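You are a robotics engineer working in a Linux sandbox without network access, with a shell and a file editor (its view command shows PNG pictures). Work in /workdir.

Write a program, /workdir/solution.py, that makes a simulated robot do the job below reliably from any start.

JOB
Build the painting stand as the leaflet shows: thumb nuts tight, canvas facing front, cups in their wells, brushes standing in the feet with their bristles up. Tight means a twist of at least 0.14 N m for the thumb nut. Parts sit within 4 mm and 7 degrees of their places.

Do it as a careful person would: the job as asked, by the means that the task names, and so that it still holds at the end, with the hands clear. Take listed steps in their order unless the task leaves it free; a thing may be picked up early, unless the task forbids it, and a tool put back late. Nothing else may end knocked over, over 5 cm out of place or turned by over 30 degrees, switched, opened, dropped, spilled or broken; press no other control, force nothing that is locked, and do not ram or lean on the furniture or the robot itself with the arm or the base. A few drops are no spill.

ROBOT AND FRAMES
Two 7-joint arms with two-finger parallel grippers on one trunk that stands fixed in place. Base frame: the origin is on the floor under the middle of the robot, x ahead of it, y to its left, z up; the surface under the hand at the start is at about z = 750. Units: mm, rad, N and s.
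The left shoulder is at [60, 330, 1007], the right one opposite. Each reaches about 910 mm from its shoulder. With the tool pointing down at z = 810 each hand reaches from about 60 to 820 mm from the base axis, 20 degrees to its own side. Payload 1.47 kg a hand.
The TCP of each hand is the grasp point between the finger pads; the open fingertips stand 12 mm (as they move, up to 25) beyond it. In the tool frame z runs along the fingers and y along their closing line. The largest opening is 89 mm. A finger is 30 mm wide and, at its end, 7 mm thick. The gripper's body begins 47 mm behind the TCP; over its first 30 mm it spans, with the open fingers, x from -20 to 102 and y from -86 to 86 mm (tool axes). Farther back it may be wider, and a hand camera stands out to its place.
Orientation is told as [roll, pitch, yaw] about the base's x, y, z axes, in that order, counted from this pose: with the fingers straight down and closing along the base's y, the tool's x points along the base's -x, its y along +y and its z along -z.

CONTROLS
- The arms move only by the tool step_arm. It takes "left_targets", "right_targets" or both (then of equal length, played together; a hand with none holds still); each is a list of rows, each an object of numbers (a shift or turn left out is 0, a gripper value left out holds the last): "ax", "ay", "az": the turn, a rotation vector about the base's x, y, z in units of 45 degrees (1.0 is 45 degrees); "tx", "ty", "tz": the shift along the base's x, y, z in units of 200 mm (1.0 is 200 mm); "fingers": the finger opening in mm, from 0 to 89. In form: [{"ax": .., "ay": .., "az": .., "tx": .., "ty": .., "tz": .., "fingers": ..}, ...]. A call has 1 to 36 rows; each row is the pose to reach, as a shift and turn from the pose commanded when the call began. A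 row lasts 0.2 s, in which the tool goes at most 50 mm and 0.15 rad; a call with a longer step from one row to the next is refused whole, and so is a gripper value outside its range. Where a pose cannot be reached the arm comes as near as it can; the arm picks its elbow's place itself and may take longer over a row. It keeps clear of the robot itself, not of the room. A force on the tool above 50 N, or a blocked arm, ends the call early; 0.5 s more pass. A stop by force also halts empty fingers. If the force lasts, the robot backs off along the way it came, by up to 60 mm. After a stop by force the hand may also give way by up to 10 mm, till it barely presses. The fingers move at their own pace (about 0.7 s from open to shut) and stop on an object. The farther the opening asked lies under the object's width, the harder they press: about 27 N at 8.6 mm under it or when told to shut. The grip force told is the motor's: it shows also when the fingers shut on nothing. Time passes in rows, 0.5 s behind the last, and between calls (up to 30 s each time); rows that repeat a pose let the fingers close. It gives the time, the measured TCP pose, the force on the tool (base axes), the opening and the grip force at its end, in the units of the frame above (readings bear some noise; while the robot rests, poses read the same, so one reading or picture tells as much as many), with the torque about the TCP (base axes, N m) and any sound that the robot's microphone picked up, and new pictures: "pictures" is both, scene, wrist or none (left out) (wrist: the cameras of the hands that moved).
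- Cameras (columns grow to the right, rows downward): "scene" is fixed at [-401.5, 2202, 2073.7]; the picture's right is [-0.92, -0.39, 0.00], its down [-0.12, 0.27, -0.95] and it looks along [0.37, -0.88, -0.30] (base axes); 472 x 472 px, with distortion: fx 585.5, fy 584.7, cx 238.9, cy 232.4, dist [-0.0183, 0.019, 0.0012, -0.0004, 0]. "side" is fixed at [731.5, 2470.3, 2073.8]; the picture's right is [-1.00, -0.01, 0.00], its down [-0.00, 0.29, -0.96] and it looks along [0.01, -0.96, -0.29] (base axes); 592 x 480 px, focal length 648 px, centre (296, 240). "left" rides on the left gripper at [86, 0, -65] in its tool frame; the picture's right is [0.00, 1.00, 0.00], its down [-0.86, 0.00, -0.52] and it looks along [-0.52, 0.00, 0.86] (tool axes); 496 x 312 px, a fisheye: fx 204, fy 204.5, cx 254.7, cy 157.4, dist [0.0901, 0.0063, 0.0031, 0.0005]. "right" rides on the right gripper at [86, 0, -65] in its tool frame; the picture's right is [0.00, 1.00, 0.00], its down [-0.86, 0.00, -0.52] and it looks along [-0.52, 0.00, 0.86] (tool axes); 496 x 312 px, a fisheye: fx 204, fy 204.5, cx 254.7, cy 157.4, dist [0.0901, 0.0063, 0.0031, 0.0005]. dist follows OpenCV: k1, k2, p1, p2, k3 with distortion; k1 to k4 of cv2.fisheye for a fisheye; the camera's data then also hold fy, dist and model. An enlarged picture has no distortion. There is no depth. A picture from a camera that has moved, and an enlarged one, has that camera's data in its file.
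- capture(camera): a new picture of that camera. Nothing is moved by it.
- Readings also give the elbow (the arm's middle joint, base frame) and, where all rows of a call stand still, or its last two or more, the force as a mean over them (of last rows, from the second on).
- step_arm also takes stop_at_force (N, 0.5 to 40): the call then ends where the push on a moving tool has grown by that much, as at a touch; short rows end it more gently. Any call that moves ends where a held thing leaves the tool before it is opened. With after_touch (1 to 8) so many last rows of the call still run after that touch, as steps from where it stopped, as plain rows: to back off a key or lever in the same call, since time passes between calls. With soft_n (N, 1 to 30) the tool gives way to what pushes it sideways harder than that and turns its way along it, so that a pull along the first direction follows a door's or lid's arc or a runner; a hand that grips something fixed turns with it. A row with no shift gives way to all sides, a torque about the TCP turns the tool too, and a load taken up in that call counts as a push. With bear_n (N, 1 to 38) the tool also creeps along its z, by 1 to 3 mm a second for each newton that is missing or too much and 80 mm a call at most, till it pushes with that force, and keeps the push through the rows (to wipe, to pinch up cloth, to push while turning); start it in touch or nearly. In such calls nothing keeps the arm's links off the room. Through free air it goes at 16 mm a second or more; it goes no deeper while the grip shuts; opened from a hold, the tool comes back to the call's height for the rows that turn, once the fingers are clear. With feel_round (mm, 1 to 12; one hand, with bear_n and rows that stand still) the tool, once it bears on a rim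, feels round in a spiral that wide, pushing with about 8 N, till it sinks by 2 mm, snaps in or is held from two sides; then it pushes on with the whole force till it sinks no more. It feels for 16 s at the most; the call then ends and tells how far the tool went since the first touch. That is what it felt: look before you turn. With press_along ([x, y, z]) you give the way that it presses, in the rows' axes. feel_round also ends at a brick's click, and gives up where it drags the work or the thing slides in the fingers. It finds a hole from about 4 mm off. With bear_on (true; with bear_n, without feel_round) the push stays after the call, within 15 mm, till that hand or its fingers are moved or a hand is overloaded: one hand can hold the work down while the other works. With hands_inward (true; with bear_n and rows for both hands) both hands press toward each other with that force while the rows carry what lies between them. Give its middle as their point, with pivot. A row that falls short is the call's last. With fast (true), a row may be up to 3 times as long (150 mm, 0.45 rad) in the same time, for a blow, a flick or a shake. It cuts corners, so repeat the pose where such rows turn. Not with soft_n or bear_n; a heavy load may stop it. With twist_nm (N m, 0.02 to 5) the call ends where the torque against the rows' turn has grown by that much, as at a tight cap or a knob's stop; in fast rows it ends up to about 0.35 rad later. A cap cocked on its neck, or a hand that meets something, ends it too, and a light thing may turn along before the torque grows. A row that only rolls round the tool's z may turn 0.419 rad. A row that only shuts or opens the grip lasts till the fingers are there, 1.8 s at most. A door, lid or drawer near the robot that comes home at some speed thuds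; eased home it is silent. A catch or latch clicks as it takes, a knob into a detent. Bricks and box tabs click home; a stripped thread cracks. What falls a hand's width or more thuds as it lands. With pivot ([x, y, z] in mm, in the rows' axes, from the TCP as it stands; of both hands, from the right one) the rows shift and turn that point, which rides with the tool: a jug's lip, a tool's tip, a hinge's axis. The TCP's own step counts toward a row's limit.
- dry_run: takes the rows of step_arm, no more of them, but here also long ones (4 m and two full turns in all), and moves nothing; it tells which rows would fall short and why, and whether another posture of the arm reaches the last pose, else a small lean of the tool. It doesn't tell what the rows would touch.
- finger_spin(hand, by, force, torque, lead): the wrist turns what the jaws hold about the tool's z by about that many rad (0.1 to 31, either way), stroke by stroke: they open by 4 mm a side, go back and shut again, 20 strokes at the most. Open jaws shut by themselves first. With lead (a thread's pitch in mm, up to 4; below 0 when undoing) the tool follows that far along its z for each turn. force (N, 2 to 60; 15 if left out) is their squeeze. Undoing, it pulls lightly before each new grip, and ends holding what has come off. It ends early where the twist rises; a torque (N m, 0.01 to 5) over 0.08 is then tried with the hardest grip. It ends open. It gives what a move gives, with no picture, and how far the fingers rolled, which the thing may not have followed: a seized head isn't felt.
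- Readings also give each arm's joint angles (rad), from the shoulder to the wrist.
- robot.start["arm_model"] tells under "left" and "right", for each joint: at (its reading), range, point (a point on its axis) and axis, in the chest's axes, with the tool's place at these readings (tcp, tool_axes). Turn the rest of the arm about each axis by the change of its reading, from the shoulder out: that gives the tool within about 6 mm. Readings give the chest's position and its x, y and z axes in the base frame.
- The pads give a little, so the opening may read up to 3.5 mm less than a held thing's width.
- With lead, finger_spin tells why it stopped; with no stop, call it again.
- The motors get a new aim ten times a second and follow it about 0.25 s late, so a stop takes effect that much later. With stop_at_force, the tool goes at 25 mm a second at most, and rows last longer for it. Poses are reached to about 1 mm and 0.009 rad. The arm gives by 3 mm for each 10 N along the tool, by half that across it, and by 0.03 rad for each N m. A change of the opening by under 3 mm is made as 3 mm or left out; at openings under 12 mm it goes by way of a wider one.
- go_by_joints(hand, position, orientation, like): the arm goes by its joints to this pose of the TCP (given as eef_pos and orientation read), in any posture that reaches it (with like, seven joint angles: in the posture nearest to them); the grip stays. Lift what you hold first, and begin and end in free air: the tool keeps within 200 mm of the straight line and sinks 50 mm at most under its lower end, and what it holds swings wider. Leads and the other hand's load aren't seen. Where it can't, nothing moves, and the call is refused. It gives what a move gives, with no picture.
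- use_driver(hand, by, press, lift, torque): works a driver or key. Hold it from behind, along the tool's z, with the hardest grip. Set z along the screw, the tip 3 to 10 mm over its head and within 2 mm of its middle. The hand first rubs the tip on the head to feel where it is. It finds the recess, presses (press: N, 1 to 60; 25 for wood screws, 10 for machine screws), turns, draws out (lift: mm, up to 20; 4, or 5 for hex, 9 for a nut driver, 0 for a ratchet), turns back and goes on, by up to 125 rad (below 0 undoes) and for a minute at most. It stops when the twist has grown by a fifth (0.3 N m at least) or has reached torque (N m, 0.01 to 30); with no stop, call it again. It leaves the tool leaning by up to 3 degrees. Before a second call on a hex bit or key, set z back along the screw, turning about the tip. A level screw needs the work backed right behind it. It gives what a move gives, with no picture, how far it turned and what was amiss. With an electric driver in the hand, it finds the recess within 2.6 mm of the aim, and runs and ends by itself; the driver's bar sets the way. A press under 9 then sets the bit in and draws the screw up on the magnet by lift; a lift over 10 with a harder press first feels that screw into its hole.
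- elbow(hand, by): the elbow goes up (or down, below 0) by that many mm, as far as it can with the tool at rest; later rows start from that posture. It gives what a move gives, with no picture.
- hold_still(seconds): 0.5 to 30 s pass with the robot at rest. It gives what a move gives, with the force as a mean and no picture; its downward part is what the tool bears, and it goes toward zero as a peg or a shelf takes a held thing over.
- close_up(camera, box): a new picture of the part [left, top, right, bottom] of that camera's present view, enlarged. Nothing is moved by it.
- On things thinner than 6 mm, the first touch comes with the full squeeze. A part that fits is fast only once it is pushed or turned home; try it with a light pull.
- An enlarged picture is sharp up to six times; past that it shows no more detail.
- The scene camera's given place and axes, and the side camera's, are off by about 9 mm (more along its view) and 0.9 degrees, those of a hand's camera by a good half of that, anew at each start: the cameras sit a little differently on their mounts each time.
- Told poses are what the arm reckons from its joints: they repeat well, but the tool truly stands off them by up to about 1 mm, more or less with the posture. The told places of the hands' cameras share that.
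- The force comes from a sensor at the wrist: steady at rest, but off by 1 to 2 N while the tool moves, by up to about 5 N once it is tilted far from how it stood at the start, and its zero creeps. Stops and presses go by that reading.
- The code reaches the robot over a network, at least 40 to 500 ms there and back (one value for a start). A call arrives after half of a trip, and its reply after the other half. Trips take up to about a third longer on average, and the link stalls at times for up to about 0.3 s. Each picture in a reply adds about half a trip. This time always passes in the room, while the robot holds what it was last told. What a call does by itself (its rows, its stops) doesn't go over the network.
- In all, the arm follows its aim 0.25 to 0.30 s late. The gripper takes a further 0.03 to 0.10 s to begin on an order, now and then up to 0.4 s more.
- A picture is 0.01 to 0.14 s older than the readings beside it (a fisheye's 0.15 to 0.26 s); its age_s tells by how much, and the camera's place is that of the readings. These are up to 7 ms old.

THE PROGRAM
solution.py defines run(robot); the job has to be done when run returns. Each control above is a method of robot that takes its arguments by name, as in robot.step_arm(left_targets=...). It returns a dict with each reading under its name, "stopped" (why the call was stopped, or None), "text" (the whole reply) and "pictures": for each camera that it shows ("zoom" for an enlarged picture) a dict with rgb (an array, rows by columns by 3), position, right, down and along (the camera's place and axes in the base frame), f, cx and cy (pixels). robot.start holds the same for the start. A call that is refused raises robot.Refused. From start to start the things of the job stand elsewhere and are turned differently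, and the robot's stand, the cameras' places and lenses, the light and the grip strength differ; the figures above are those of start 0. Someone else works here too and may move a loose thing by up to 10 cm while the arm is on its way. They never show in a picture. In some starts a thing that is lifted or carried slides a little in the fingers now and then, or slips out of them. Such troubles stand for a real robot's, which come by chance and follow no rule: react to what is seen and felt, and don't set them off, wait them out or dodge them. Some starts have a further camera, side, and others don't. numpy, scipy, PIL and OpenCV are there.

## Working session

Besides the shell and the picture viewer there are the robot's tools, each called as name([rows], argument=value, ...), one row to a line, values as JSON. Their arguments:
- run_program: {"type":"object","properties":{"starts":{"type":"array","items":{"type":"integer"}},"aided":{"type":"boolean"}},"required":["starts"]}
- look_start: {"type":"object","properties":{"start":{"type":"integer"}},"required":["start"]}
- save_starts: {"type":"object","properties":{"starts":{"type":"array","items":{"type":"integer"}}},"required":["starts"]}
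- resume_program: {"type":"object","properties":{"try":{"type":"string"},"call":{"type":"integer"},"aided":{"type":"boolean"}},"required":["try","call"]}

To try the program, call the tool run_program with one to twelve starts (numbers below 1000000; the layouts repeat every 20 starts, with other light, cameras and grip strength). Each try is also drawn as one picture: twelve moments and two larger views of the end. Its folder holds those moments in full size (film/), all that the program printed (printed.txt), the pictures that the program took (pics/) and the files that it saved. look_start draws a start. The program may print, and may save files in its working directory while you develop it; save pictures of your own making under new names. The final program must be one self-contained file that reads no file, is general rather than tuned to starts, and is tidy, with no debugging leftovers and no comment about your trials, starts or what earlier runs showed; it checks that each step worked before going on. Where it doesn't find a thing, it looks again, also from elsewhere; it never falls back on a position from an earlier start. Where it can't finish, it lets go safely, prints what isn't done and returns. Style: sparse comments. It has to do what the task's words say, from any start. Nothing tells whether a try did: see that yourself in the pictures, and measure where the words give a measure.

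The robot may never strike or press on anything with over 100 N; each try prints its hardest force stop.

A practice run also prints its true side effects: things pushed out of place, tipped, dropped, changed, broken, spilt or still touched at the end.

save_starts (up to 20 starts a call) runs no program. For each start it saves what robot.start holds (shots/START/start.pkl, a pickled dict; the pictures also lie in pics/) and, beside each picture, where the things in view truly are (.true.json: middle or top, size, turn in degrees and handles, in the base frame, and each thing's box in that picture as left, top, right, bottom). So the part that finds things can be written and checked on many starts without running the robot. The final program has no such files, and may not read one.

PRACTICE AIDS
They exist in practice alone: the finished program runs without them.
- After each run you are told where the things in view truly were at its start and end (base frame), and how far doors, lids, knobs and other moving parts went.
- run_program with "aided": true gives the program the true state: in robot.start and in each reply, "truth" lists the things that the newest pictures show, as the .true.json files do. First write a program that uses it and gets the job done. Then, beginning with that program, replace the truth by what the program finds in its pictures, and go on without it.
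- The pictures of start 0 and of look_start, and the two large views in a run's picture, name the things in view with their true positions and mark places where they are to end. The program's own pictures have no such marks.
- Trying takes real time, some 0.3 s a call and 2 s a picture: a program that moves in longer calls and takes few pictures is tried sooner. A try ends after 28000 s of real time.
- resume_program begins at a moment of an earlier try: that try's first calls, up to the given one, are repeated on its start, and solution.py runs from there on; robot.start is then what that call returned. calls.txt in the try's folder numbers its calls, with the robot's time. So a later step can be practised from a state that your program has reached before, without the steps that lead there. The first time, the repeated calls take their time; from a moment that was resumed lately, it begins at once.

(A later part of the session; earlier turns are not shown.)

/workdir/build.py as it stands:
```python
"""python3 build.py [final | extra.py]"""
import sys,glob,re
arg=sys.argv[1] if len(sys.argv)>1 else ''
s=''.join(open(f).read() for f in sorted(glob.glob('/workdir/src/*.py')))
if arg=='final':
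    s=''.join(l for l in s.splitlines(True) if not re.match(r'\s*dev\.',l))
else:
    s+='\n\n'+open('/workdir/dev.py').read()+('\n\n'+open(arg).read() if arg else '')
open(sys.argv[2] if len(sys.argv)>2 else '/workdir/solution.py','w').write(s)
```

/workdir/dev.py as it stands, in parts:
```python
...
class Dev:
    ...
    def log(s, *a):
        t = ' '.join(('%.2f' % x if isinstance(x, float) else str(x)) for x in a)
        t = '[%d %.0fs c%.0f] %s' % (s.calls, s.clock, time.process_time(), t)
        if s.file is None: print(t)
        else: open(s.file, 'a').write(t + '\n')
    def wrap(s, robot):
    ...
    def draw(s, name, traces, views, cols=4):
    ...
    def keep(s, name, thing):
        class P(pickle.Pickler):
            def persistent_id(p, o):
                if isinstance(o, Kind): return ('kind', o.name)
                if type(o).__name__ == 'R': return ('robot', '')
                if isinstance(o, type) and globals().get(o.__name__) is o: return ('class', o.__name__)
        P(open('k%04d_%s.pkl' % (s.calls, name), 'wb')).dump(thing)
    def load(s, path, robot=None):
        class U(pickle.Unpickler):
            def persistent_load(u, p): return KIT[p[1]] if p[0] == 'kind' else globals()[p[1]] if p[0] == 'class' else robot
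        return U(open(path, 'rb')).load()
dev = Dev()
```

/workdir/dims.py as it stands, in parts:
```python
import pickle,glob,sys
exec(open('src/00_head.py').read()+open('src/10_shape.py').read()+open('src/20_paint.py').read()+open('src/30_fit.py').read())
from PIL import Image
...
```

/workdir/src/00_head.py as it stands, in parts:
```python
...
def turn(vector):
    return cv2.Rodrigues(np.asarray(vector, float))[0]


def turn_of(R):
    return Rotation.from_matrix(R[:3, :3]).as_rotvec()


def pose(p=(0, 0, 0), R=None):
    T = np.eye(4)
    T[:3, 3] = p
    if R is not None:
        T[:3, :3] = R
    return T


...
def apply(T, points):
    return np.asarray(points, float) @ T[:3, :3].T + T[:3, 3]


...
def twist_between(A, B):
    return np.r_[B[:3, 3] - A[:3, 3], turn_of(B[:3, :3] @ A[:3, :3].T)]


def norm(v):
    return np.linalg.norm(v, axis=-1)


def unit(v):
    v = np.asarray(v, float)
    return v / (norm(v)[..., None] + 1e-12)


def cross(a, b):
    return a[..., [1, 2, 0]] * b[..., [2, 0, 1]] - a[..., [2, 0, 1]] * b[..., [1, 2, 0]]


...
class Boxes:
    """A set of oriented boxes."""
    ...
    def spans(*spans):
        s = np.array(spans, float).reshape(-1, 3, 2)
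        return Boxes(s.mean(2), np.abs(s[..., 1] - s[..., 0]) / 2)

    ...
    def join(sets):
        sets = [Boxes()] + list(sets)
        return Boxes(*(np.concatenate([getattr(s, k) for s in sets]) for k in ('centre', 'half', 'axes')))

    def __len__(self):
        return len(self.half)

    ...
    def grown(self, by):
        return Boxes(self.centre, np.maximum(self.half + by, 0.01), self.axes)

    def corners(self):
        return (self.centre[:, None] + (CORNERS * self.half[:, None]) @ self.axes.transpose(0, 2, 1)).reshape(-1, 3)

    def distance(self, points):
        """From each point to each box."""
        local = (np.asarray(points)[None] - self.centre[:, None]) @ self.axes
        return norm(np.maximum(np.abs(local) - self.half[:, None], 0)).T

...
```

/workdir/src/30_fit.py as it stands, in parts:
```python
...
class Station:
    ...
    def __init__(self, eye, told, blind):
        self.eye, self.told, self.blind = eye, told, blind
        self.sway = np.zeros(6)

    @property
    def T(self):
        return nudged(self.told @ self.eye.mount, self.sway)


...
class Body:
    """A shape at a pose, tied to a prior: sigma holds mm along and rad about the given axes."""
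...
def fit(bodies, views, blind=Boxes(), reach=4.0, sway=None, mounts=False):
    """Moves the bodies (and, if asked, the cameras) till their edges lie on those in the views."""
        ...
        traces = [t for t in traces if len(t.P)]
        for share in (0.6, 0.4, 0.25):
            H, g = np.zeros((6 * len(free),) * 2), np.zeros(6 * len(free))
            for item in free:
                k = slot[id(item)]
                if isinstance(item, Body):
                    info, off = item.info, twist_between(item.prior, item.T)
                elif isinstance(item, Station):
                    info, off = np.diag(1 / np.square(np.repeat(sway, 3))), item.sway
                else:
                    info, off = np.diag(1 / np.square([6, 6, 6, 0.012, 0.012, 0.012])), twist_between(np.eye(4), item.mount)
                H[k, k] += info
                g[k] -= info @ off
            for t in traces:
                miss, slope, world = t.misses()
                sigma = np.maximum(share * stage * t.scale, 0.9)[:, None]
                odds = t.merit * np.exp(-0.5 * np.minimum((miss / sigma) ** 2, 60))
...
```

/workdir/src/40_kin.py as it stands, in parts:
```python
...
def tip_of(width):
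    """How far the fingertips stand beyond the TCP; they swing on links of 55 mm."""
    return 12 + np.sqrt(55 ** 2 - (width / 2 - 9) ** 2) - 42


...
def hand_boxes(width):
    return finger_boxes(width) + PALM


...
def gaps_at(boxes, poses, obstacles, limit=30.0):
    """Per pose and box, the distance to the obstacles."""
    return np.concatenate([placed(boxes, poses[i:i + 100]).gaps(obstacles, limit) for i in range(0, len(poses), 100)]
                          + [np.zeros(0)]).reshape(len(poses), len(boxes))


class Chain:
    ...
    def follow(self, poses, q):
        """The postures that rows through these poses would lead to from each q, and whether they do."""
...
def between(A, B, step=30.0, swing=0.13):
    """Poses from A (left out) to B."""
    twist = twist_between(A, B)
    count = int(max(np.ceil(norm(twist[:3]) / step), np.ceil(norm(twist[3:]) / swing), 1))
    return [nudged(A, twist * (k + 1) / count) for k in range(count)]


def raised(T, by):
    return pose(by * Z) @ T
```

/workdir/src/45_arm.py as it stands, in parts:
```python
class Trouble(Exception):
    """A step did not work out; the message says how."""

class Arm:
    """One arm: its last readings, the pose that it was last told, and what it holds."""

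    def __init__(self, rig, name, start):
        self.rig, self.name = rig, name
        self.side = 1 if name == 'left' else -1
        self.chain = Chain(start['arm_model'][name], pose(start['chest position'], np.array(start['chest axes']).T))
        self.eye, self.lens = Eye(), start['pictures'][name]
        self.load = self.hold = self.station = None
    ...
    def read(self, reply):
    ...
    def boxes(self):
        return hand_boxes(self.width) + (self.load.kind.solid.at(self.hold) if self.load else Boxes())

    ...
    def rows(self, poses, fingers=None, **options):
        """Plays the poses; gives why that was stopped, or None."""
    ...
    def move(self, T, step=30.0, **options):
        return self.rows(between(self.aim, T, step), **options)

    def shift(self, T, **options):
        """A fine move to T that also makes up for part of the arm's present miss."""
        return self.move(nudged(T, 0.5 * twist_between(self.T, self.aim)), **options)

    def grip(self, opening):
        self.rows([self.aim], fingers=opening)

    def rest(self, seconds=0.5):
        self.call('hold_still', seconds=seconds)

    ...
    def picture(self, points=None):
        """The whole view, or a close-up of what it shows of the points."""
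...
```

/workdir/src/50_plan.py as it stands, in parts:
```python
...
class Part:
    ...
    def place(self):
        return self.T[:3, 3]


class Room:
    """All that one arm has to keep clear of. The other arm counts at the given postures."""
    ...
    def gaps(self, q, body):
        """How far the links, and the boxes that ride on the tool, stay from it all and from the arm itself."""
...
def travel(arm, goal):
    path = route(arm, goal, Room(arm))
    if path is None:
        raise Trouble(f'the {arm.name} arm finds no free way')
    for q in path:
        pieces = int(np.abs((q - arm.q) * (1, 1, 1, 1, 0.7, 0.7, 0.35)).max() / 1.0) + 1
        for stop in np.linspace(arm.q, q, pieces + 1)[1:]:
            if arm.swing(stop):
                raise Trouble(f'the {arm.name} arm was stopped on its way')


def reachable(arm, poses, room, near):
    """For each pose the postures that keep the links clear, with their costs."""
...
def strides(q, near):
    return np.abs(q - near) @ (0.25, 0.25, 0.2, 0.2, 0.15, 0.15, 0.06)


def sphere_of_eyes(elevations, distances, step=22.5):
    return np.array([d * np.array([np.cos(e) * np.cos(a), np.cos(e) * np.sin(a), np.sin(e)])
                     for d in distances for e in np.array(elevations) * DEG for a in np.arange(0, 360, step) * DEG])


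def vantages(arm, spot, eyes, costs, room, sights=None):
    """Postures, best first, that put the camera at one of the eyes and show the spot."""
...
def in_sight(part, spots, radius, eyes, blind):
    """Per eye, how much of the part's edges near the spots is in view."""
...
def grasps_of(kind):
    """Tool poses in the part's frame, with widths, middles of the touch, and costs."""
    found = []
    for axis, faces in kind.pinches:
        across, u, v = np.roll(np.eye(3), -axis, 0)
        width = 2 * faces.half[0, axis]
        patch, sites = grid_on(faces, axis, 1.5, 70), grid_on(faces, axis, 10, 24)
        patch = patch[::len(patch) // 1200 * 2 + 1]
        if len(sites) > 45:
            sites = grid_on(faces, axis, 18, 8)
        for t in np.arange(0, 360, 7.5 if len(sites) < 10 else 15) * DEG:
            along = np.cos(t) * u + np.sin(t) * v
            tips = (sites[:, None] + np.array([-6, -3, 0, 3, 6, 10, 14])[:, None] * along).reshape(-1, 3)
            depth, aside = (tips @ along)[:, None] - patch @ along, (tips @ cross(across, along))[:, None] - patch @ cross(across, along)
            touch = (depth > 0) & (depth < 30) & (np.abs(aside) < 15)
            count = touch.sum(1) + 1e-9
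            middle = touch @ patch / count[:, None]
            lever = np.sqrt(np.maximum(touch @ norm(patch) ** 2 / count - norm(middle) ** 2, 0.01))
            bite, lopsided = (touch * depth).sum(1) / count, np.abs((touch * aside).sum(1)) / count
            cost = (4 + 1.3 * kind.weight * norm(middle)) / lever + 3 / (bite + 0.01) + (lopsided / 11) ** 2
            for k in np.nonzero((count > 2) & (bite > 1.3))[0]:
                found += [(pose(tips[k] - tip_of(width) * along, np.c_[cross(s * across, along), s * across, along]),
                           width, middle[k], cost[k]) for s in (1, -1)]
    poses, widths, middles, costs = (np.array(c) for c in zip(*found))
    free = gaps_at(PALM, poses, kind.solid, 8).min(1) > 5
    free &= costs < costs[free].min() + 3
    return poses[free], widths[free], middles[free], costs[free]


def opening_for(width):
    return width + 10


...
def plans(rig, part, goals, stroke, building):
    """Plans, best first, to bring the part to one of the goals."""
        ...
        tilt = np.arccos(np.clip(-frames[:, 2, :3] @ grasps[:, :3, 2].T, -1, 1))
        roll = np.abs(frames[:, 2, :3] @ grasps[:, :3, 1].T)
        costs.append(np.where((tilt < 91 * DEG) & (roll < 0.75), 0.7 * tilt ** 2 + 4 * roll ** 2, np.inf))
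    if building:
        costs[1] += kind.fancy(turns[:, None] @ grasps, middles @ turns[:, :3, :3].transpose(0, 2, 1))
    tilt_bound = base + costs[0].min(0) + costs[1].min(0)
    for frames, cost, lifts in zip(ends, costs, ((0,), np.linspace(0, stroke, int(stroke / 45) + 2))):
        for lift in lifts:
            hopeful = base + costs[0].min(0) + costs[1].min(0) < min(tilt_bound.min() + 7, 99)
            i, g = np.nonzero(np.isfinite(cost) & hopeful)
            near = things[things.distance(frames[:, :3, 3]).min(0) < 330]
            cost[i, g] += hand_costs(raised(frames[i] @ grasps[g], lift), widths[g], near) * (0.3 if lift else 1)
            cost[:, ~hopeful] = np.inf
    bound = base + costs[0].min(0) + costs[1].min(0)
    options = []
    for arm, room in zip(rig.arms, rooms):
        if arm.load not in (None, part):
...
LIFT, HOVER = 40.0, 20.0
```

```bash
cd /workdir && cat > src/60_look.py <<'E'


# ---------------------------------------------------------------- looking

class Rig:
    """The robot and what it knows of the room."""

    def __init__(self, robot):
        self.robot = robot
        self.arms = [Arm(self, name, robot.start) for name in HANDS]
        self.parts, self.beam = [], None
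        self.fixed = self.middle = None

    def furnish(self):
        """Sets out the board, the jig and the leaflet's easel around the beam."""
        self.middle = self.beam.place.copy()
        easel = Boxes.spans(((0, 60), (-235, 335), (0, 320))).at(pose((158, 0, -BOARD), turn(27 * DEG * Y)))
        around = Boxes.spans(((-127, 127), (-416, 426), (-30, 0)), ((-31, 31), (-47, 47), (-5, 10)),
                             ((-17, 17), (-128, 128), (-5, 10)), ((160, 380), (-235, 335), (-30, 0)),
                             ((230, 380), (-235, 335), (-30, 110)), ((-2000, 2000), (-2000, 2000), (-500, -BOARD)))
        trunk = Boxes.spans(((-80, 60), (-70, 70), (700, 1560)), *[((-10, 130), (y - 70, y + 70), (700, 1000)) for y in (-330, 330)])
        level = pose(self.middle, turn(turn_of(self.beam.T)[2] * Z))
        self.fixed = (around + easel).at(level) + trunk

    def blind(self, *parts):
        """What can hide these parts."""
        return Boxes.join([self.fixed.grown(-1.0)] + [p.kind.opaque.at(p.T) for p in self.parts if p not in parts])


BOARD = 12.0


def park(arm):
    spot = np.array([300, 400 * arm.side, arm.rig.middle[2] + 330])
    if norm(arm.T[:3, 3] - spot) < 30:
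        return
    poses = np.array([pose(spot, turn(t * DEG * Z) @ TOOL_DOWN) for t in (0, 60, -60, 120, -120)])
    q, cost = reachable(arm, poses, Room(arm), arm.q)
    travel(arm, q.reshape(-1, 7)[(cost + 2 * strides(q, arm.q)).argmin()])


def visit(arm, postures):
    """Goes to the first of the postures that a way leads to; tells whether there was one."""
    for q in itertools.islice(postures, 3):
        try:
            travel(arm, q)
            return True
        except NoWay:
            pass
    return False


def calibrate(arm):
    """Finds how the camera sits on its mount, from views of the beam with the hand turned in many ways."""
    rig, side = arm.rig, arm.side
    beam, views = rig.beam, []
    top = apply(beam.T, BEAM_TOP * Z)
    park(arm.other)
    room = Room(arm)
    for azimuth, elevation, roll, dip in ((180, 85, 0, -20), (180, 35, 0, 0), (110, 40, 0, 0), (90, 88, 0, -20), (180, 70, 180, 0)):
        a, e = side * azimuth * DEG, elevation * DEG
        along = -np.array([np.cos(e) * np.cos(a), np.cos(e) * np.sin(a), np.sin(e)])
        right = unit(cross(Z, along))
        camera = np.c_[right, cross(along, right), along] @ turn(roll * DEG * Z) @ turn(dip * DEG * X)
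        q, cost = reachable(arm, np.array([pose(top - far * along, camera) @ inv(CAMERA) for far in (210, 250, 290)]), room, arm.q)
        q, cost = q.reshape(-1, 7), (cost + strides(q, arm.q) + np.arange(3)[:, None]).ravel()
        cost[room.gaps(q, arm.boxes) < 30] = np.inf
        if visit(arm, (q[k] for k in np.argsort(cost) if np.isfinite(cost[k]))):
            views += [arm.picture(apply(beam.T, Boxes.spans(((-24, 24), y, (0, 32))).corners())) for y in ((-120, 0), (0, 120))]
            body = Body(beam.kind, beam.T, (8, 8, 4, 0.01, 0.01, 0.02))
            fit([body], views, rig.blind(beam), 10 if len(views) < 7 else 5, mounts=True)
            beam.T = body.T
            dev.log('calibrate', arm.name, twist_between(np.eye(4), arm.eye.mount) * (1, 1, 1, 1e3, 1e3, 1e3), beam.place, body.score)
    body = Body(beam.kind, beam.T, (8, 8, 4, 0.002, 0.002, 0.02))
    traces = fit([body], views, rig.blind(beam), 1.5, (0.4, 0.001), True)
    dev.draw('calibrate', traces, views)
    dev.log('calibrated', arm.name, twist_between(np.eye(4), arm.eye.mount) * (1, 1, 1, 1e3, 1e3, 1e3), body.T[:3, 3], turn_of(body.T) * 1e3, body.score, np.array([v.station.sway[:3] for v in views[::2]]).tolist().__len__(), [v.station.sway[:3].round(1).tolist() for v in views[::2]])
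    if len(views) < 6 or body.score < 0.6:
        raise Trouble(f'the {arm.name} camera could not be lined up on the base beam')
    beam.T = body.T


def around(spot, radius):
    return spot + radius * np.r_[np.eye(3), -np.eye(3)]


def pictures_of(arm, *groups):
    return [view for view in (arm.picture(points) for points in groups) if view]
E
cat > src/70_act.py <<'E'


# ---------------------------------------------------------------- handling

def take(plan):
    arm, part = plan.arm, plan.part
    rig = arm.rig
    park(arm.other)
    travel(arm, plan.pick)
    arm.grip(OPEN)
    touch = apply(plan.start @ plan.grasp, tip_of(plan.width) * Z)
    views = pictures_of(arm, part.boxes.corners(), around(touch, 25))
    body = Body(part.kind, plan.start, (3, 3, 0.7, 0.01, 0.01, 0.03))
    traces = fit([body], views, rig.blind(part), 4)
    dev.draw('take', traces, views)
    dev.log('take', part.kind.name, twist_between(plan.start, body.T) * (1, 1, 1, 1e3, 1e3, 1e3), body.score)
    part.T = body.T
    at = part.T @ plan.grasp
    arm.rows([pose(plan.ways[0]) @ at] * 2, fingers=opening_for(plan.width))
    stopped = arm.move(at, stop_at_force=8)
    dev.log('down', stopped, twist_between(at, arm.T), arm.force, arm.width)
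    arm.grip(max(plan.width - 9, 0))
    dev.log('gripped', arm.width, arm.force, arm.torque)
    arm.load, arm.hold = part, inv(arm.T) @ part.T
    arm.hold[1, 3] = inv(plan.grasp)[1, 3]
    arm.move(raised(arm.aim, LIFT), 15)
    dev.log('lifted', arm.width, arm.force, arm.torque)


def watch(arm, targets, spots, postures):
    """Brings the other hand's camera to where it shows the spots best."""
    rig, other = arm.rig, arm.other
    spot = spots.mean(0)
    spread = norm(spots - spot).max()
    eyes = spot + sphere_of_eyes((15, 30, 48), np.array([160, 230]) + 0.3 * spread)
    room = Room(other, postures=postures)
    eyes = eyes[room.boxes.distance(eyes).min(1) > 35]
    hand = hand_boxes(arm.width).at(arm.T)
    cost = norm(eyes - spot) / 150 + 0.001 * norm(eyes - other.chain.point[0])
    for group in ([arm.load], targets):
        seen = sum(in_sight(p, spots, 30, eyes, rig.blind(p) + hand) for p in group)
        cost -= 1.5 * np.log((seen + 1) / (seen.max() + 1))
    own = unit(spot - apply(arm.T, CAMERA[:3, 3]))
    ways = unit(spot - eyes)
    cost += 2 * (ways @ own) ** 2 + 1.5 * (unit(ways[:, :2]) @ own[:2]) ** 2
    return visit(other, vantages(other, spot, eyes, cost, room, spots))


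def measure(arm, targets, spots, watched, reach):
    rig, part = arm.rig, arm.load
    groups = [around(spot, 22) for spot in spots] + [np.r_[part.boxes.corners(), around(spots.mean(0), 60)]]
    views = pictures_of(arm, *groups)
    if watched:
        arm.other.station = None
        views += pictures_of(arm.other, *groups)
        arm.other.station.blind += hand_boxes(arm.width).at(arm.T)
    held = Body(part.kind, part.T, (2, 0.4, 2, 0.005, 0.03, 0.005), arm.T[:3, :3])
    bodies = [held] + [Body(p.kind, p.T, (1.5, 1.5, 1.5, 0.005, 0.005, 0.005)) for p in targets]
    arm.station.firm = True
    traces = fit(bodies, views, rig.blind(part, *targets), reach, (1.5, 0.003))
    dev.draw('measure', traces, views, len(groups))
    dev.log('measure', [(twist_between(p.T, b.T) * (1, 1, 1, 1e3, 1e3, 1e3)).round(2).tolist() + [round(float(b.score), 2)] for p, b in zip([part] + targets, bodies)], views[-1].station.sway * (1, 1, 1, 1e3, 1e3, 1e3))
    for p, body in zip([part] + targets, bodies):
        p.T = body.T
    arm.hold = inv(arm.T) @ part.T
E
python3 - <<'E'
s=open('src/50_plan.py').read()
s=s.replace("raise Trouble(f'the {arm.name} arm finds no free way')","raise NoWay(f'the {arm.name} arm finds no free way')")
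open('src/50_plan.py','w').write(s)
s=open('src/45_arm.py').read()
s=s.replace('''class Arm:''','''class NoWay(Trouble):
    pass


class Arm:''')
open('src/45_arm.py','w').write(s)
s=open('src/30_fit.py').read()
s=s.replace("self.sway = np.zeros(6)\n","self.sway, self.firm = np.zeros(6), False\n")
s=s.replace("info, off = np.diag(1 / np.square(np.repeat(sway, 3))), item.sway","info, off = np.diag((1e4 if item.firm else 1) / np.square(np.repeat(sway, 3))), item.sway")
open('src/30_fit.py','w').write(s)
E
cat > e0.py <<'E'
def start0(rig):
    Rz=lambda a:turn([0,0,a*DEG])
    lie=np.c_[X,Z,-Y]
    P=lambda n,p,R=None:Part(KIT[n],pose(p,R))
    rig.beam=P('beam',(525,20,762));rig.beam.built=True
    rig.parts=[rig.beam,P('ledge',(492,315,769)),P('mast',(561,310,773),lie@Rz(90)),P('post',(602,309,775),lie),P('post',(642,309,775),lie),
      P('brush',(414,20,772),lie),P('brush',(638,20,772),lie),P('foot',(469,-230,775),Rz(90)),P('foot',(517,-230,775),Rz(90)),P('clamp',(574,-230,769)),P('canvas',(638,-230,812)),
      P('washer',(420,-155,771)),P('washer',(420,-210,771)),P('nut',(417,-280,769.5)),P('nut',(425,455,762),turn([-.6,0,0])),P('cup',(550,-365,776)),P('cup',(620,-365,776)),
      P('block',(486,-401,777),Rz(12)),P('block',(356,-364,766),Rz(-101)@turn([0,90*DEG,0])),P('rail',(368,247,763),Rz(10)@turn([0,-.2,0]))]
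    rig.furnish()
def of(rig,n): return [p for p in rig.parts if p.kind.name==n]
E
cat > /tmp/t1.py <<'E'
import os,sys,types
os.environ['OMP_NUM_THREADS']='1'
os.system('python3 build.py e0.py /tmp/sol.py');exec(open('/tmp/sol.py').read())
dev.file=None
robot=types.SimpleNamespace(start=pickle.load(open('shots/0/start.pkl','rb')))
rig=Rig(robot);start0(rig)
B=rig.beam.T
for n,k,p,st in [('foot',0,(0,-100,13),32),('foot',1,(0,100,13),32),('post',0,(0,66,123),20),('post',1,(0,-66,123),20),('block',0,(0,66,47),200),('block',1,(0,-66,47),200),('ledge',0,(-5.5,0,69),172),('canvas',0,(-17,0,118),10),('clamp',0,(-12.5,0,175),66),('rail',0,(0,0,216),24),('mast',0,(0,0,132),212),
   ('washer',0,(0,66,224),12),('washer',1,(0,-66,224),12),('nut',0,(0,-66,233.5),8),('nut',1,(0,66,233.5),8),('cup',0,(-6,102,82),8),('cup',1,(-6,-102,82),8),('brush',0,(-64,100,75),16),('brush',1,(-64,-100,75),16)]:
    part=of(rig,n)[k];t=time.time()
    pl=next(plans(rig,part,[B@pose(p)],st,True),None)
    print(n,len(grasps_of(part.kind)[0]),pl and 'ok','%.1fs'%(time.time()-t))
    part.T=B@pose(p)
E
python3 /tmp/t1.py
```

```text
[0 0s c1] plan foot right cost 4.80 base 3.07 touch [45.44  0.    3.44] w 18.00 pick z [-0.   -0.26 -0.97] put z [-0.26  0.   -0.97] x [ 0.97  0.   -0.26] q [ 0.97  0.2  -0.51  2.22 -0.18  0.87 -0.98] [ 0.62  0.68 -0.29  1.44  0.28  1.31  0.27]
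foot 6289 ok 1.0s
[0 0s c2] plan foot right cost 4.78 base 3.02 touch [-45.41   0.     3.58] w 18.00 pick z [ 0.    0.26 -0.97] put z [ 0.26  0.   -0.97] x [0.97 0.   0.26] q [ 0.46  0.19 -0.48  2.25  0.5   0.79 -1.95] [ 1.04  0.51 -0.19  1.78 -0.17  0.7   1.  ]
foot 6289 ok 0.4s
[0 0s c3] plan post left cost 3.71 base 0.91 touch [ 0.    0.42 -0.45] w 12.00 pick z [ 0.    0.26 -0.97] put z [ 0.   -0.97 -0.26] x [ 0.    0.26 -0.97] q [ 0.55  0.46 -0.44  1.88 -0.09  0.88  1.77] [ 0.34  0.34 -0.36  2.14  1.48  1.46  0.68]
post 2728 ok 1.1s
[0 0s c4] plan post left cost 3.76 base 0.91 touch [-0.42  0.   -0.45] w 12.00 pick z [-0.    0.26 -0.97] put z [ 0.97 -0.   -0.26] x [-0.26  0.   -0.97] q [ 0.46  0.58 -0.37  1.69 -0.07  0.94  1.75] [ 1.11  0.27 -0.15  2.21 -1.88  0.97 -0.63]
post 2728 ok 0.8s
[0 0s c5] plan block right cost 1.95 base 0.89 touch [-4.09  0.    4.67] w 32.00 pick z [-0.13  0.6  -0.79] put z [ 0.61 -0.   -0.79] x [-0.79  0.   -0.61] q [ 1.59 -1.04 -1.85  1.93 -0.43  1.25  1.31] [ 1.03  0.16 -0.16  1.81 -0.65  0.83 -1.9 ]
block 11346 ok 1.8s
[0 0s c7] plan block left cost 2.46 base 1.02 touch [-5.94  0.    5.17] w 32.00 pick z [-0.13 -0.69 -0.71] put z [ 0.71 -0.   -0.71] x [-0.71  0.   -0.71] q [ 1.01  0.76  0.07  1.58  1.23  0.46 -1.77] [ 1.    0.03 -0.16  2.01 -0.9   0.74 -1.72]
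block 11346 ok 1.2s
ledge 1023 None 0.6s
[0 0s c8] plan canvas right cost 3.68 base 2.63 touch [ 0.   15.53 29.1 ] w 16.00 pick z [ 0. -0. -1.] put z [ 0. -0. -1.] x [ 0.  1. -0.] q [ 0.48  0.49 -0.34  1.62  0.18  1.06 -1.48] [ 0.93  0.4  -0.3   1.59  0.12  1.17 -0.96]
canvas 1397 ok 0.8s
[0 0s c9] plan clamp right cost 1.25 base 0.93 touch [0.   0.   0.78] w 49.00 pick z [ 0. -0. -1.] put z [ 0. -0. -1.] x [ 0.  1. -0.] q [ 0.55  0.38 -0.38  2.    0.19  0.8  -1.51] [ 0.9   0.35 -0.31  1.4   0.1   1.41 -0.98]
clamp 2492 ok 0.7s
[0 0s c10] plan rail right cost 1.64 base 0.92 touch [0. 0. 0.] w 24.00 pick z [ 0.2   0.03 -0.98] put z [ 0. -0. -1.] x [ 0.  1. -0.] q [ 1.14  0.67  0.01  1.55 -0.23  0.83 -0.46] [ 0.79  0.38 -0.19  1.34  0.07  1.43 -0.97]
rail 5854 ok 0.9s
mast 4672 None 0.5s
[0 0s c11] plan washer left cost 4.45 base 4.17 touch [0. 0. 0.] w 20.00 pick z [ 0. -0. -1.] put z [ 0. -0. -1.] x [ 0. -1.  0.] q [ 0.99  0.59 -0.07  1.62  0.05  0.94 -0.41] [ 0.75  0.16 -0.29  1.65  0.05  1.34 -1.12]
washer 384 ok 0.9s
[0 0s c12] plan washer left cost 4.50 base 4.17 touch [0. 0. 0.] w 20.00 pick z [ 0. -0. -1.] put z [ 0. -0. -1.] x [ 0. -1.  0.] q [ 1.03  0.75 -0.07  1.35  0.06  1.05 -0.62] [ 0.81  0.44 -0.18  1.26  0.08  1.45 -0.93]
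washer 384 ok 0.8s
[0 0s c12] plan nut right cost 2.70 base 2.24 touch [0.   0.   2.75] w 26.00 pick z [ 0.  0. -1.] put z [ 0.  0. -1.] x [0.87 0.5  0.  ] q [ 1.37 -0.41 -1.26  2.58 -0.57  0.77 -0.48] [ 0.89  0.25 -0.4   1.53  0.1   1.39 -0.04]
nut 480 ok 0.3s
[0 0s c12] plan nut left cost 3.39 base 2.89 touch [ 0.   -0.    3.43] w 26.00 pick z [ 0.   -0.56 -0.83] put z [ 0. -0. -1.] x [ 0.5  -0.87  0.  ] q [-0.12  0.34 -0.58  2.15  0.67  1.23  0.47] [ 0.73  0.16 -0.28  1.62  0.05  1.37 -0.6 ]
nut 480 ok 0.2s
[0 0s c14] plan cup left cost 4.39 base 2.09 touch [0.   0.   8.11] w 30.00 pick z [ 0.3  -0.53 -0.79] put z [-0.3  -0.53 -0.79] x [ 0.4   0.69 -0.61] q [ 1.2   1.07 -0.41  1.11  0.82  0.43  2.56] [ 0.5   0.39 -0.41  1.83  0.76  1.35  0.82]
cup 1528 ok 1.5s
[0 0s c15] plan cup right cost 2.94 base 2.10 touch [0.   0.   8.11] w 30.00 pick z [-0.   -0.5  -0.87] put z [-0.13  0.48 -0.87] x [ 0.22 -0.84 -0.5 ] q [ 0.55  0.56 -0.45  1.78 -0.35  0.97 -1.2 ] [ 0.57  0.25 -0.3   2.    0.72  1.03  1.16]
cup 1528 ok 1.4s
[0 0s c17] plan brush left cost 3.59 base 1.56 touch [  0.     0.   -17.26] w 7.20 pick z [ 0.    0.26 -0.97] put z [ 0.68  0.68 -0.26] x [0.18 0.18 0.97] q [ 0.96  0.31 -0.18  2.03 -0.15  1.   -0.69] [ 1.23  0.46 -0.2   2.19 -1.16  1.4   2.62]
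brush 3850 ok 1.6s
[0 0s c18] plan brush right cost 4.68 base 2.91 touch [  0.     0.   -15.02] w 7.20 pick z [ 0.    0.71 -0.71] put z [ 0.5  -0.5  -0.71] x [-0.5   0.5  -0.71] q [ 2.61 -1.22 -1.98  1.65 -0.46  0.61 -1.11] [ 1.59  0.31 -0.72  2.19 -0.73  0.96 -0.96]
brush 3850 ok 1.5s
```

```bash
cd /workdir && python3 - <<'E'
s=open('src/50_plan.py').read()
s=s.replace("""            cost = (4 + 1.3 * kind.weight * norm(middle)) / lever + 3 / (bite + 0.01) + (lopsided / 11) ** 2
            for k in np.nonzero((count > 2) & (bite > 1.3))[0]:
                found += [(pose(tips[k] - tip_of(width) * along, np.c_[cross(s * across, along), s * across, along]),
                           width, middle[k], cost[k]) for s in (1, -1)]
    poses, widths, middles, costs = (np.array(c) for c in zip(*found))
    free = gaps_at(PALM, poses, kind.solid, 8).min(1) > 5
    free &= costs < costs[free].min() + 3
""","""            cost = 4 / lever + 3 / (bite + 0.01) + (lopsided / 11) ** 2
            good = (count > 2) & (bite > 1.3)
            for k in np.nonzero(good & (cost < cost[good].min(initial=9) + 2))[0]:
                found += [(pose(tips[k] - tip_of(width) * along, np.c_[cross(s * across, along), s * across, along]),
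                           width, middle[k], cost[k] + 0.5 * kind.weight * norm(middle[k]) / lever[k]) for s in (1, -1)]
    poses, widths, middles, costs = (np.array(c) for c in zip(*found))
    free = gaps_at(PALM, poses, kind.solid, 8).min(1) > 5
""")
s=s.replace("tilt_bound.min() + 7","tilt_bound.min() + 12")
open('src/50_plan.py','w').write(s)
E
python3 /tmp/t1.py | cut -c1-170
```

```text
[0 0s c2] plan foot right cost 3.33 base 1.75 touch [46.15  0.    4.85] w 18.00 pick z [-0.   -0.26 -0.97] put z [-0.26  0.   -0.97] x [ 0.97  0.   -0.26] q [ 0.97  0.19 
foot 12822 ok 1.3s
[0 0s c2] plan foot right cost 3.34 base 1.73 touch [-46.17   0.     4.93] w 18.00 pick z [ 0.    0.26 -0.97] put z [ 0.26  0.   -0.97] x [0.97 0.   0.26] q [ 0.47  0.18 
foot 12822 ok 0.7s
[0 0s c3] plan post left cost 3.08 base 1.51 touch [  0.     1.18 -38.2 ] w 12.00 pick z [ 0.    0.5  -0.87] put z [ 0.   -0.87 -0.5 ] x [ 0.    0.5  -0.87] q [ 0.63  0.5
post 3870 ok 1.1s
[0 0s c4] plan post left cost 3.13 base 1.51 touch [ -1.18   0.   -38.2 ] w 12.00 pick z [ 0.    0.5  -0.87] put z [ 0.87 -0.   -0.5 ] x [-0.5   0.   -0.87] q [ 0.59  0.6
post 3870 ok 0.9s
[0 0s c6] plan block right cost 1.86 base 0.80 touch [-4.09  0.    4.67] w 32.00 pick z [-0.13  0.6  -0.79] put z [ 0.61 -0.   -0.79] x [-0.79  0.   -0.61] q [ 1.59 -1.04
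block 11280 ok 1.9s
[0 0s c8] plan block left cost 2.34 base 0.90 touch [-5.94  0.    5.17] w 32.00 pick z [-0.13 -0.69 -0.71] put z [ 0.71 -0.   -0.71] x [-0.71  0.   -0.71] q [ 1.01  0.76 
block 11280 ok 1.3s
[0 0s c9] plan ledge left cost 3.49 base 2.39 touch [-23.75  -9.7    3.5 ] w 7.50 pick z [ 0. -0. -1.] put z [ 0. -0. -1.] x [ 0. -1.  0.] q [ 0.53  0.01 -0.47  2.44  0.0
ledge 11090 ok 1.1s
[0 0s c10] plan canvas right cost 2.40 base 1.35 touch [ 0.   15.53 29.1 ] w 16.00 pick z [ 0. -0. -1.] put z [ 0. -0. -1.] x [ 0.  1. -0.] q [ 0.48  0.49 -0.34  1.62  0.
canvas 6310 ok 1.1s
[0 0s c11] plan clamp right cost 1.21 base 0.89 touch [ 0.   -0.    0.78] w 49.00 pick z [ 0. -0. -1.] put z [ 0. -0. -1.] x [ 0.  1. -0.] q [ 0.55  0.38 -0.38  2.    0.1
clamp 9262 ok 1.1s
[0 0s c12] plan rail right cost 1.64 base 0.92 touch [ 0. -0. -0.] w 24.00 pick z [ 0.2   0.03 -0.98] put z [ 0. -0. -1.] x [ 0.  1. -0.] q [ 1.14  0.67  0.01  1.55 -0.23
rail 8108 ok 1.2s
[0 0s c13] plan mast left cost 8.71 base 3.55 touch [  0.    -0.   109.86] w 20.00 pick z [-0.  0. -1.] put z [ 1. -0. -0.] x [-0.  0. -1.] q [ 0.51  0.34 -0.26  2.02  0.
mast 8568 ok 0.9s
[0 0s c14] plan washer left cost 4.45 base 4.17 touch [0. 0. 0.] w 20.00 pick z [ 0. -0. -1.] put z [ 0. -0. -1.] x [ 0. -1.  0.] q [ 0.99  0.59 -0.07  1.62  0.05  0.94 -
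washer 384 ok 0.9s
[0 0s c15] plan washer left cost 4.50 base 4.17 touch [0. 0. 0.] w 20.00 pick z [ 0. -0. -1.] put z [ 0. -0. -1.] x [ 0. -1.  0.] q [ 1.03  0.75 -0.07  1.35  0.06  1.05 -
washer 384 ok 0.8s
[0 0s c15] plan nut right cost 2.40 base 1.94 touch [0.   0.   2.75] w 26.00 pick z [ 0.  0. -1.] put z [ 0.  0. -1.] x [0.87 0.5  0.  ] q [ 1.37 -0.41 -1.26  2.58 -0.57 
nut 480 ok 0.3s
[0 0s c15] plan nut left cost 2.97 base 2.47 touch [ 0.   -0.    3.43] w 26.00 pick z [ 0.   -0.56 -0.83] put z [ 0. -0. -1.] x [ 0.5  -0.87  0.  ] q [-0.12  0.34 -0.58  
nut 480 ok 0.2s
[0 0s c16] plan cup right cost 4.19 base 2.31 touch [0.   0.   8.84] w 30.00 pick z [-0.13 -0.48 -0.87] put z [ 0.25 -0.43 -0.87] x [-0.43  0.75 -0.5 ] q [ 0.6   0.47 -0.
cup 1480 ok 1.3s
[0 0s c17] plan cup right cost 2.75 base 1.91 touch [0.   0.   8.11] w 30.00 pick z [-0.   -0.5  -0.87] put z [-0.13  0.48 -0.87] x [ 0.22 -0.84 -0.5 ] q [ 0.55  0.56 -0.
cup 1480 ok 1.1s
[0 0s c19] plan brush left cost 3.49 base 1.46 touch [  0.     0.   -17.26] w 7.20 pick z [ 0.    0.26 -0.97] put z [ 0.68  0.68 -0.26] x [0.18 0.18 0.97] q [ 0.96  0.31 
brush 3770 ok 1.2s
[0 0s c20] plan brush right cost 5.08 base 2.61 touch [  0.     0.   -18.01] w 7.20 pick z [-0.    0.61 -0.79] put z [ 0.56 -0.56 -0.61] x [ 0.43 -0.43  0.79] q [ 2.69 -1
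brush 3770 ok 1.2s
```

```bash
cd /workdir && cat > e1.py <<'E'
exec(open('/workdir/e0.py').read())
K=(1,1,1,1e3,1e3,1e3)
def hover(plan,targets,seat,spots,gap=4):
    arm,part=plan.arm,plan.part
    travel(arm,plan.put)
    sp=lambda: apply(raised(seat(),plan.stroke),spots)
    measure(arm,targets,sp()+HOVER/2*Z,False,5)
    arm.move(raised(seat(),plan.stroke+gap)@inv(arm.hold))
    put=seat()@inv(arm.hold)
    path=arm.chain.follow(between(arm.T,put)+between(put,pose(plan.ways[1])@put),arm.q[None])[0][0]
    w=watch(arm,targets,sp(),[arm.q]+list(path))
    dev.log('watched',w,arm.other.T[:3,3],arm.other.T[:3,2])
    for k in range(4):
        measure(arm,targets,sp()+gap/2*Z,w,3 if k==0 else 1.2)
        want=raised(seat(),plan.stroke+gap)
        e=apply(want,spots)-apply(part.T,spots)
        dev.log('off',e.tolist().__len__(),e.ravel(),twist_between(part.T,want)*K)
        if norm(e[:,:2]).max()<0.2 and norm(twist_between(part.T,want)[3:])<0.004: break
        arm.shift(want@inv(arm.hold))
def down(plan,seat,force=6):
    arm,part=plan.arm,plan.part
    arm.rest();f0=arm.force.copy()
    left=part.place[2]-seat()[2,3]
    s=arm.move(raised(arm.aim,-left-2),10,stop_at_force=force)
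    dev.log('descent',s,'left',float(part.place[2]-seat()[2,3]),arm.force-f0,arm.torque)
    return part.place[2]-seat()[2,3]
def release(plan):
    arm,part=plan.arm,plan.part
    arm.grip(opening_for(plan.width));arm.load=None;part.built=True
    dev.log('released',arm.width,arm.force)
    arm.move(pose(plan.ways[1])@arm.aim)
    views=pictures_of(arm,part.boxes.corners())
    arm.other.station=None
    views+=pictures_of(arm.other,part.boxes.corners())
    bs=[Body(p.kind,p.T,(2,2,3,.02,.02,.02)) for p in (part,arm.rig.beam)]
    tr=fit(bs,views,arm.rig.blind(part,arm.rig.beam),3,(1.5,.003));dev.draw('after',tr,views)
    dev.log('after',twist_between(np.eye(4),inv(bs[1].T)@bs[0].T)*K,bs[0].score,bs[1].T[:3,3])
    part.T=arm.rig.beam.T@inv(bs[1].T)@bs[0].T
def first(rig,part,seat,stroke): return next(plans(rig,part,[seat()],stroke,True))
E
cat > e2.py <<'E'
exec(open('/workdir/e1.py').read())
def run(robot):
    rig=Rig(dev.wrap(robot));start0(rig)
    for arm in rig.arms:
        calibrate(arm)
    rig.furnish();dev.keep('cal',rig)
    for k,s in enumerate((-1,1)):
        seat=lambda:rig.beam.T@pose((0,s*100,13))
        plan=first(rig,of(rig,'foot')[k],seat,32)
        take(plan);hover(plan,[rig.beam],seat,np.array([(24,0,-13),(-24,0,-13)]))
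        if down(plan,seat)>1.5: return
        release(plan);dev.keep('foot',rig)
    seat=lambda:rig.beam.T@pose((0,66,123))
    plan=first(rig,of(rig,'post')[0],seat,20)
    take(plan);hover(plan,[rig.beam],seat,np.array([(0,0,-111)]))
    dev.keep('post',(rig,plan))
    down(plan,seat)
E
python3 build.py e2.py
```

```text
(no output)
```

run_program(starts=[0])

```text
start 0: the program ran to its end; ended at 178 s after 124 calls; force stops 0; side effects: mini foot0 is still touched; picture: runs/007_start0/film.png
truly, at the start (base frame, mm): upright post middle [642.0, 309.0, 775.0], turned -99.0 degrees; canvas ledge middle [492.0, 315.0, 769.0], turned -90.0 degrees; canvas clamp middle [574.0, -230.0, 769.0], turned -90.0 degrees; head rail middle [368.0, 247.0, 763.0], turned 100.0 degrees; oil dipper cup middle [620.0, -365.0, 776.0], turned -90.0 degrees; middle mast middle [561.0, 310.0, 773.0], turned 0.0 degrees; cross foot middle [517.0, -230.0, 775.0], turned 0.0 degrees; height block middle [486.0, -401.0, 777.0], turned 12.0 degrees; short detail brush middle [638.0, 20.0, 772.0], turned 180.0 degrees; thick washer middle [420.0, -155.0, 771.0], turned -90.0 degrees; cross foot middle [469.0, -230.0, 775.0], turned 0.0 degrees; upright post middle [602.0, 309.0, 775.0], turned -99.0 degrees; height block middle [356.0, -364.0, 766.0], turned -101.0 degrees; thick washer middle [420.0, -210.0, 771.0], turned -90.0 degrees; small landscape canvas middle [638.0, -230.0, 812.0], turned -90.0 degrees; oil dipper cup middle [550.0, -365.0, 776.0], turned -90.0 degrees
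truly, at the end (base frame, mm): upright post middle [642.0, 309.0, 775.0], turned -105.0 degrees; canvas ledge middle [492.0, 315.0, 769.0], turned -90.0 degrees; canvas clamp middle [574.0, -230.0, 769.0], turned -90.0 degrees; head rail middle [368.0, 247.0, 763.0], turned 100.0 degrees; oil dipper cup middle [620.0, -365.0, 776.0], turned -90.0 degrees; middle mast middle [561.0, 310.0, 773.0], turned 0.0 degrees; cross foot middle [525.0, 120.0, 787.0], turned -90.0 degrees; height block middle [486.0, -401.0, 777.0], turned 12.0 degrees; short detail brush middle [638.0, 20.0, 772.0], turned 180.0 degrees; thick washer middle [420.0, -155.0, 771.0], turned -90.0 degrees; cross foot middle [525.0, -80.0, 775.0], turned -90.0 degrees; upright post middle [602.0, 309.0, 775.0], turned -105.0 degrees; height block middle [356.0, -364.0, 766.0], turned -101.0 degrees; thick washer middle [420.0, -210.0, 771.0], turned -90.0 degrees; small landscape canvas middle [638.0, -230.0, 812.0], turned -90.0 degrees; oil dipper cup middle [550.0, -365.0, 776.0], turned -90.0 degrees
```

```bash
cd /workdir/runs/007_start0 && ls; cut -c1-260 log.txt; tail -30 texts.txt | cut -c1-400
```

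```text
calls.txt
d0019_calibrate.jpg
d0039_calibrate.jpg
d0044_take.jpg
d0053_measure.jpg
d0062_measure.jpg
d0069_measure.jpg
d0076_measure.jpg
d0083_measure.jpg
d0090_after.jpg
d0097_take.jpg
d0106_measure.jpg
d0115_measure.jpg
d0122_measure.jpg
film
film.png
k0039_cal.pkl
k0090_foot.pkl
log.txt
pics
printed.txt
solution.py
texts.txt
[4 4s c1] calibrate left [ 1.3   0.37 -1.03  0.18  7.23  1.06] [525.18  17.69 761.52] 0.98
[8 10s c1] calibrate left [-0.18  0.78 -1.66  1.89 15.63 -0.26] [524.99  18.   762.22] 0.97
[12 18s c1] calibrate left [ 1.17 -0.18 -1.81 -1.32 19.01  0.95] [524.82  20.23 762.04] 0.96
[15 22s c1] calibrate left [ 0.51 -0.4  -1.64 -2.63 22.4  -5.87] [524.96  19.97 761.97] 0.94
[19 28s c1] calibrate left [ 1.78 -0.02 -2.   -2.88 16.2  -4.87] [525.1   19.75 762.41] 0.90
[19 28s c1] calibrated left [ 1.97  0.   -1.69 -2.43 14.94 -0.64] [525.24  19.84 762.26] [ 2.68 -4.54 -1.4 ] 0.96 5 [[-0.0, -0.1, 0.3], [0.2, 0.0, 0.0], [0.0, 0.2, -0.1], [-0.1, 0.0, -0.3], [-0.1, -0.1, 0.0]]
[24 39s c2] calibrate right [ 0.63  0.18 -2.89  2.35  1.85  1.54] [527.14  18.72 761.07] 0.96
[28 45s c2] calibrate right [ 0.52 -1.35 -3.5   3.8  -3.74  7.27] [525.18  17.79 760.95] 0.96
[32 54s c2] calibrate right [ 2.31 -1.47 -3.53  3.34 -5.95  6.49] [525.11  19.02 760.93] 0.92
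[35 58s c2] calibrate right [ 2.36 -1.33 -3.64  3.57 -6.35  5.55] [525.14  18.92 761.07] 0.93
[39 64s c2] calibrate right [ 1.19 -1.2  -3.75  3.32 -0.69  4.89] [525.17  19.09 761.23] 0.93
[39 64s c2] calibrated right [ 1.4  -1.02 -3.66  4.38 -0.61 -1.36] [525.18  18.97 761.2 ] [-2.18 -4.18  2.07] 0.93 5 [[-0.1, 0.2, -0.0], [0.1, -0.1, 0.1], [0.2, -0.1, 0.0], [-0.2, -0.2, -0.0], [-0.1, 0.1, -0.0]]
[39 64s c4] plan foot right cost 3.30 base 1.61 touch [45.44  0.    3.44] w 18.00 pick z [-0.   -0.26 -0.97] put z [-0.25 -0.   -0.97] x [ 0.97  0.   -0.25] q [ 0.72  0.18 -0.25  2.22 -0.25  0.88 -0.93] [ 0.58  0.67 -0.23  1.44  0.24  1.3   0.28]
[44 74s c4] take foot [-0.23 -0.8  -0.3   4.01  1.79  1.44] 0.98
[46 80s c4] down None [ 0.67  0.34 -0.08 -0.    0.   -0.  ] [-0.1  0.3  0.3] 27.90
[47 81s c4] gripped 18.10 [-0.3  0.1  0.4] [0.04 0.   0.01]
[48 83s c4] lifted 18.10 [-0.3  0.1 -0.4] [ 0.   -0.03  0.01]
[53 87s c4] measure [[-0.45, -0.44, 0.22, 0.07, 0.66, 4.88, 0.64], [-1.27, -0.2, -0.33, 1.93, 3.27, -0.94, 0.69]] [ 0.  0.  0.  0. -0. -0.]
[56 95s c4] watched True [524.5  18.3 896.9] [-0.   -0.48 -0.88]
[62 95s c4] measure [[-0.18, -0.06, -0.58, 5.94, 0.93, -1.53, 0.8], [0.52, 0.26, 0.14, -2.29, 1.22, -0.65, 0.92]] [-0.69  0.18 -1.31 -2.64  0.92  2.1 ]
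[62 95s c4] off 2 [0.38 0.08 1.06 0.38 0.06 1.2 ] [ 0.42  0.18  1.13 -8.4   2.73  0.57]
[69 101s c5] measure [[-0.22, 0.1, 0.3, -0.13, 0.15, -0.76, 0.8], [0.1, 0.03, 0.12, 1.53, -1.54, -0.68, 0.94]] [-0.47  0.35 -1.6  -3.89  1.66  1.31]
[69 101s c5] off 2 [-0.43 -0.11  0.07 -0.43 -0.14 -0.08] [-0.47 -0.19 -0.    4.83 -3.01  0.57]
[76 107s c5] measure [[0.09, -0.52, 0.17, -2.07, 0.55, 1.48, 0.78], [-0.07, -0.14, 0.12, 0.5, -0.58, -0.07, 0.94]] [-0.73  0.08 -1.44 -3.44  0.77  1.13]
[76 107s c5] off 2 [-0.42 -0.47 -0.49 -0.42 -0.46 -0.5 ] [-0.42 -0.47 -0.5   0.66 -0.1  -0.17]
[83 113s c5] measure [[0.35, -0.01, -0.28, 2.35, 0.59, -0.76, 0.76], [0.02, 0.03, -0.25, -0.29, 0.58, 0.21, 0.93]] [-0.53  0.21 -1.66 -3.87  1.48  1.45]
[83 113s c5] off 2 [-0.21 -0.36  0.07 -0.21 -0.37  0.06] [-0.21 -0.37  0.07 -0.05 -0.13  0.29]
[86 123s c5] descent stopped in row 4 (right hand): the force on the tool changed by as much as was asked; the commanded pose now lies on the row's line, as far along as the tool got left -0.07 [-0.5 -0.5  1.2] [ 0.   -0.07  0.  ]
[87 125s c5] released 28.30 [-0.2  0.2  0.3]
[90 126s c5] after [  0.25 -99.83  13.01 -12.89  -1.46   0.83] 0.87 [524.75  18.94 761.41]
[90 126s c6] plan foot right cost 3.31 base 1.59 touch [-45.41   0.     3.58] w 18.00 pick z [ 0.    0.26 -0.97] put z [ 0.26 -0.   -0.97] x [0.97 0.   0.26] q [ 0.46  0.19 -0.48  2.25  0.5   0.79 -1.95] [ 1.04  0.51 -0.19  1.79 -0.17  0.69  1.01]
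[97 140s c6] take foot [-0.5  -0.98 -0.62 -3.82  0.89  2.07] 0.99
[99 146s c6] down None [-0.21 -0.06  0.35 -0.   -0.   -0.  ] [-0.1  0.1  0.3] 27.90
[100 148s c6] gripped 18.10 [-0.2  0.1  0.2] [-0.03 -0.03 -0.01]
[101 149s c6] lifted 18.10 [-0.6  0.4 -0.4] [-0.1  -0.08 -0.02]
[106 155s c6] measure [[-0.28, -0.23, -0.01, 0.48, -11.67, 1.36, 0.8], [0.7, 0.13, 0.39, -0.66, 1.0, 0.53, 0.88]] [-0.  0. -0.  0.  0. -0.]
[109 164s c6] watched True [525.1 241.2 867.4] [-0.   -0.69 -0.72]
[115 164s c7] measure [[0.39, -0.01, -0.17, -3.86, 4.84, -0.87, 0.93], [0.04, -0.06, -0.05, -0.01, -2.86, -1.35, 0.8]] [ 0.37  0.33 -1.56 -2.36 -1.63 -0.12]
[115 164s c7] off 2 [-0.46 -0.19  0.44 -0.46 -0.31  0.01] [-0.58 -0.3   0.22  3.93 -9.09  2.67]
[122 170s c7] measure [[0.04, -0.13, 0.18, -1.8, 0.47, 1.38, 0.92], [0.01, 0.06, 0.05, 0.84, 0.18, -0.11, 0.78]] [ 0.37  0.28 -1.58 -2.82 -0.94  0.41]
[122 170s c7] off 2 [-0.13  0.   -0.19 -0.13  0.1  -0.11] [-0.11  0.03 -0.15  1.75  1.64 -2.07]
[124 178s c7] descent stopped in row 4 (right hand): the force on the tool changed by as much as was asked; the commanded pose now lies on the row's line, as far along as the tool got left 11.30 [-0.6 -0.2  0.2] [-0.04  0.01 -0.01]
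right_mean force: [-0.19, 0.26, -0.04]
right_ft_torque: [-0.04, 0.01, -0.01]
right_width: 18.1
right_grip_force: 20.7
right_joint angles: [1.037, 0.538, -0.188, 1.785, -0.164, 0.668, 1.005]
right_elbow: [167.1, -167.0, 1232.1]
chest position: [0.1, -0.1, 1007.0]
chest axes: [[1.0, 0.0, 0.0], [0.0, 1.0, 0.0], [0.0, 0.0, 1.0]]
#124 step_arm {'stop_at_force': 6}
clock: 178.1
left_eef_pos: [525.3, 241.0, 867.9]
left_orientation: [0.002, -0.766, -1.573]
left_wrist_force: [-0.1, 0.1, -0.5]
left_ft_torque: [-0.08, -0.03, 0.01]
left_width: 88.7
left_grip_force: 0.2
left_joint angles: [0.243, 0.258, -0.38, 2.149, 0.977, 1.14, 0.826]
left_elbow: [183.1, 320.2, 1278.0]
right_eef_pos: [477.2, 119.7, 804.1]
right_orientation: [0.0, 0.26, 3.14]
right_wrist_force: [-0.7, 0.1, 0.1]
right_ft_torque: [-0.04, 0.01, -0.01]
right_width: 18.1
right_grip_force: 20.8
right_joint angles: [1.038, 0.583, -0.188, 1.796, -0.171, 0.611, 1.023]
right_elbow: [172.1, -159.0, 1223.1]
right joints allow a turn about the tool's z of: [2.793, -4.538]
chest position: [0.1, -0.1, 1007.0]
chest axes: [[1.0, 0.0, 0.0], [0.0, 1.0, 0.0], [0.0, 0.0, 1.0]]
stopped in row 4 (right hand): the force on the tool changed by as much as was asked; the commanded pose now lies on the row's line, as far along as the tool got
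```

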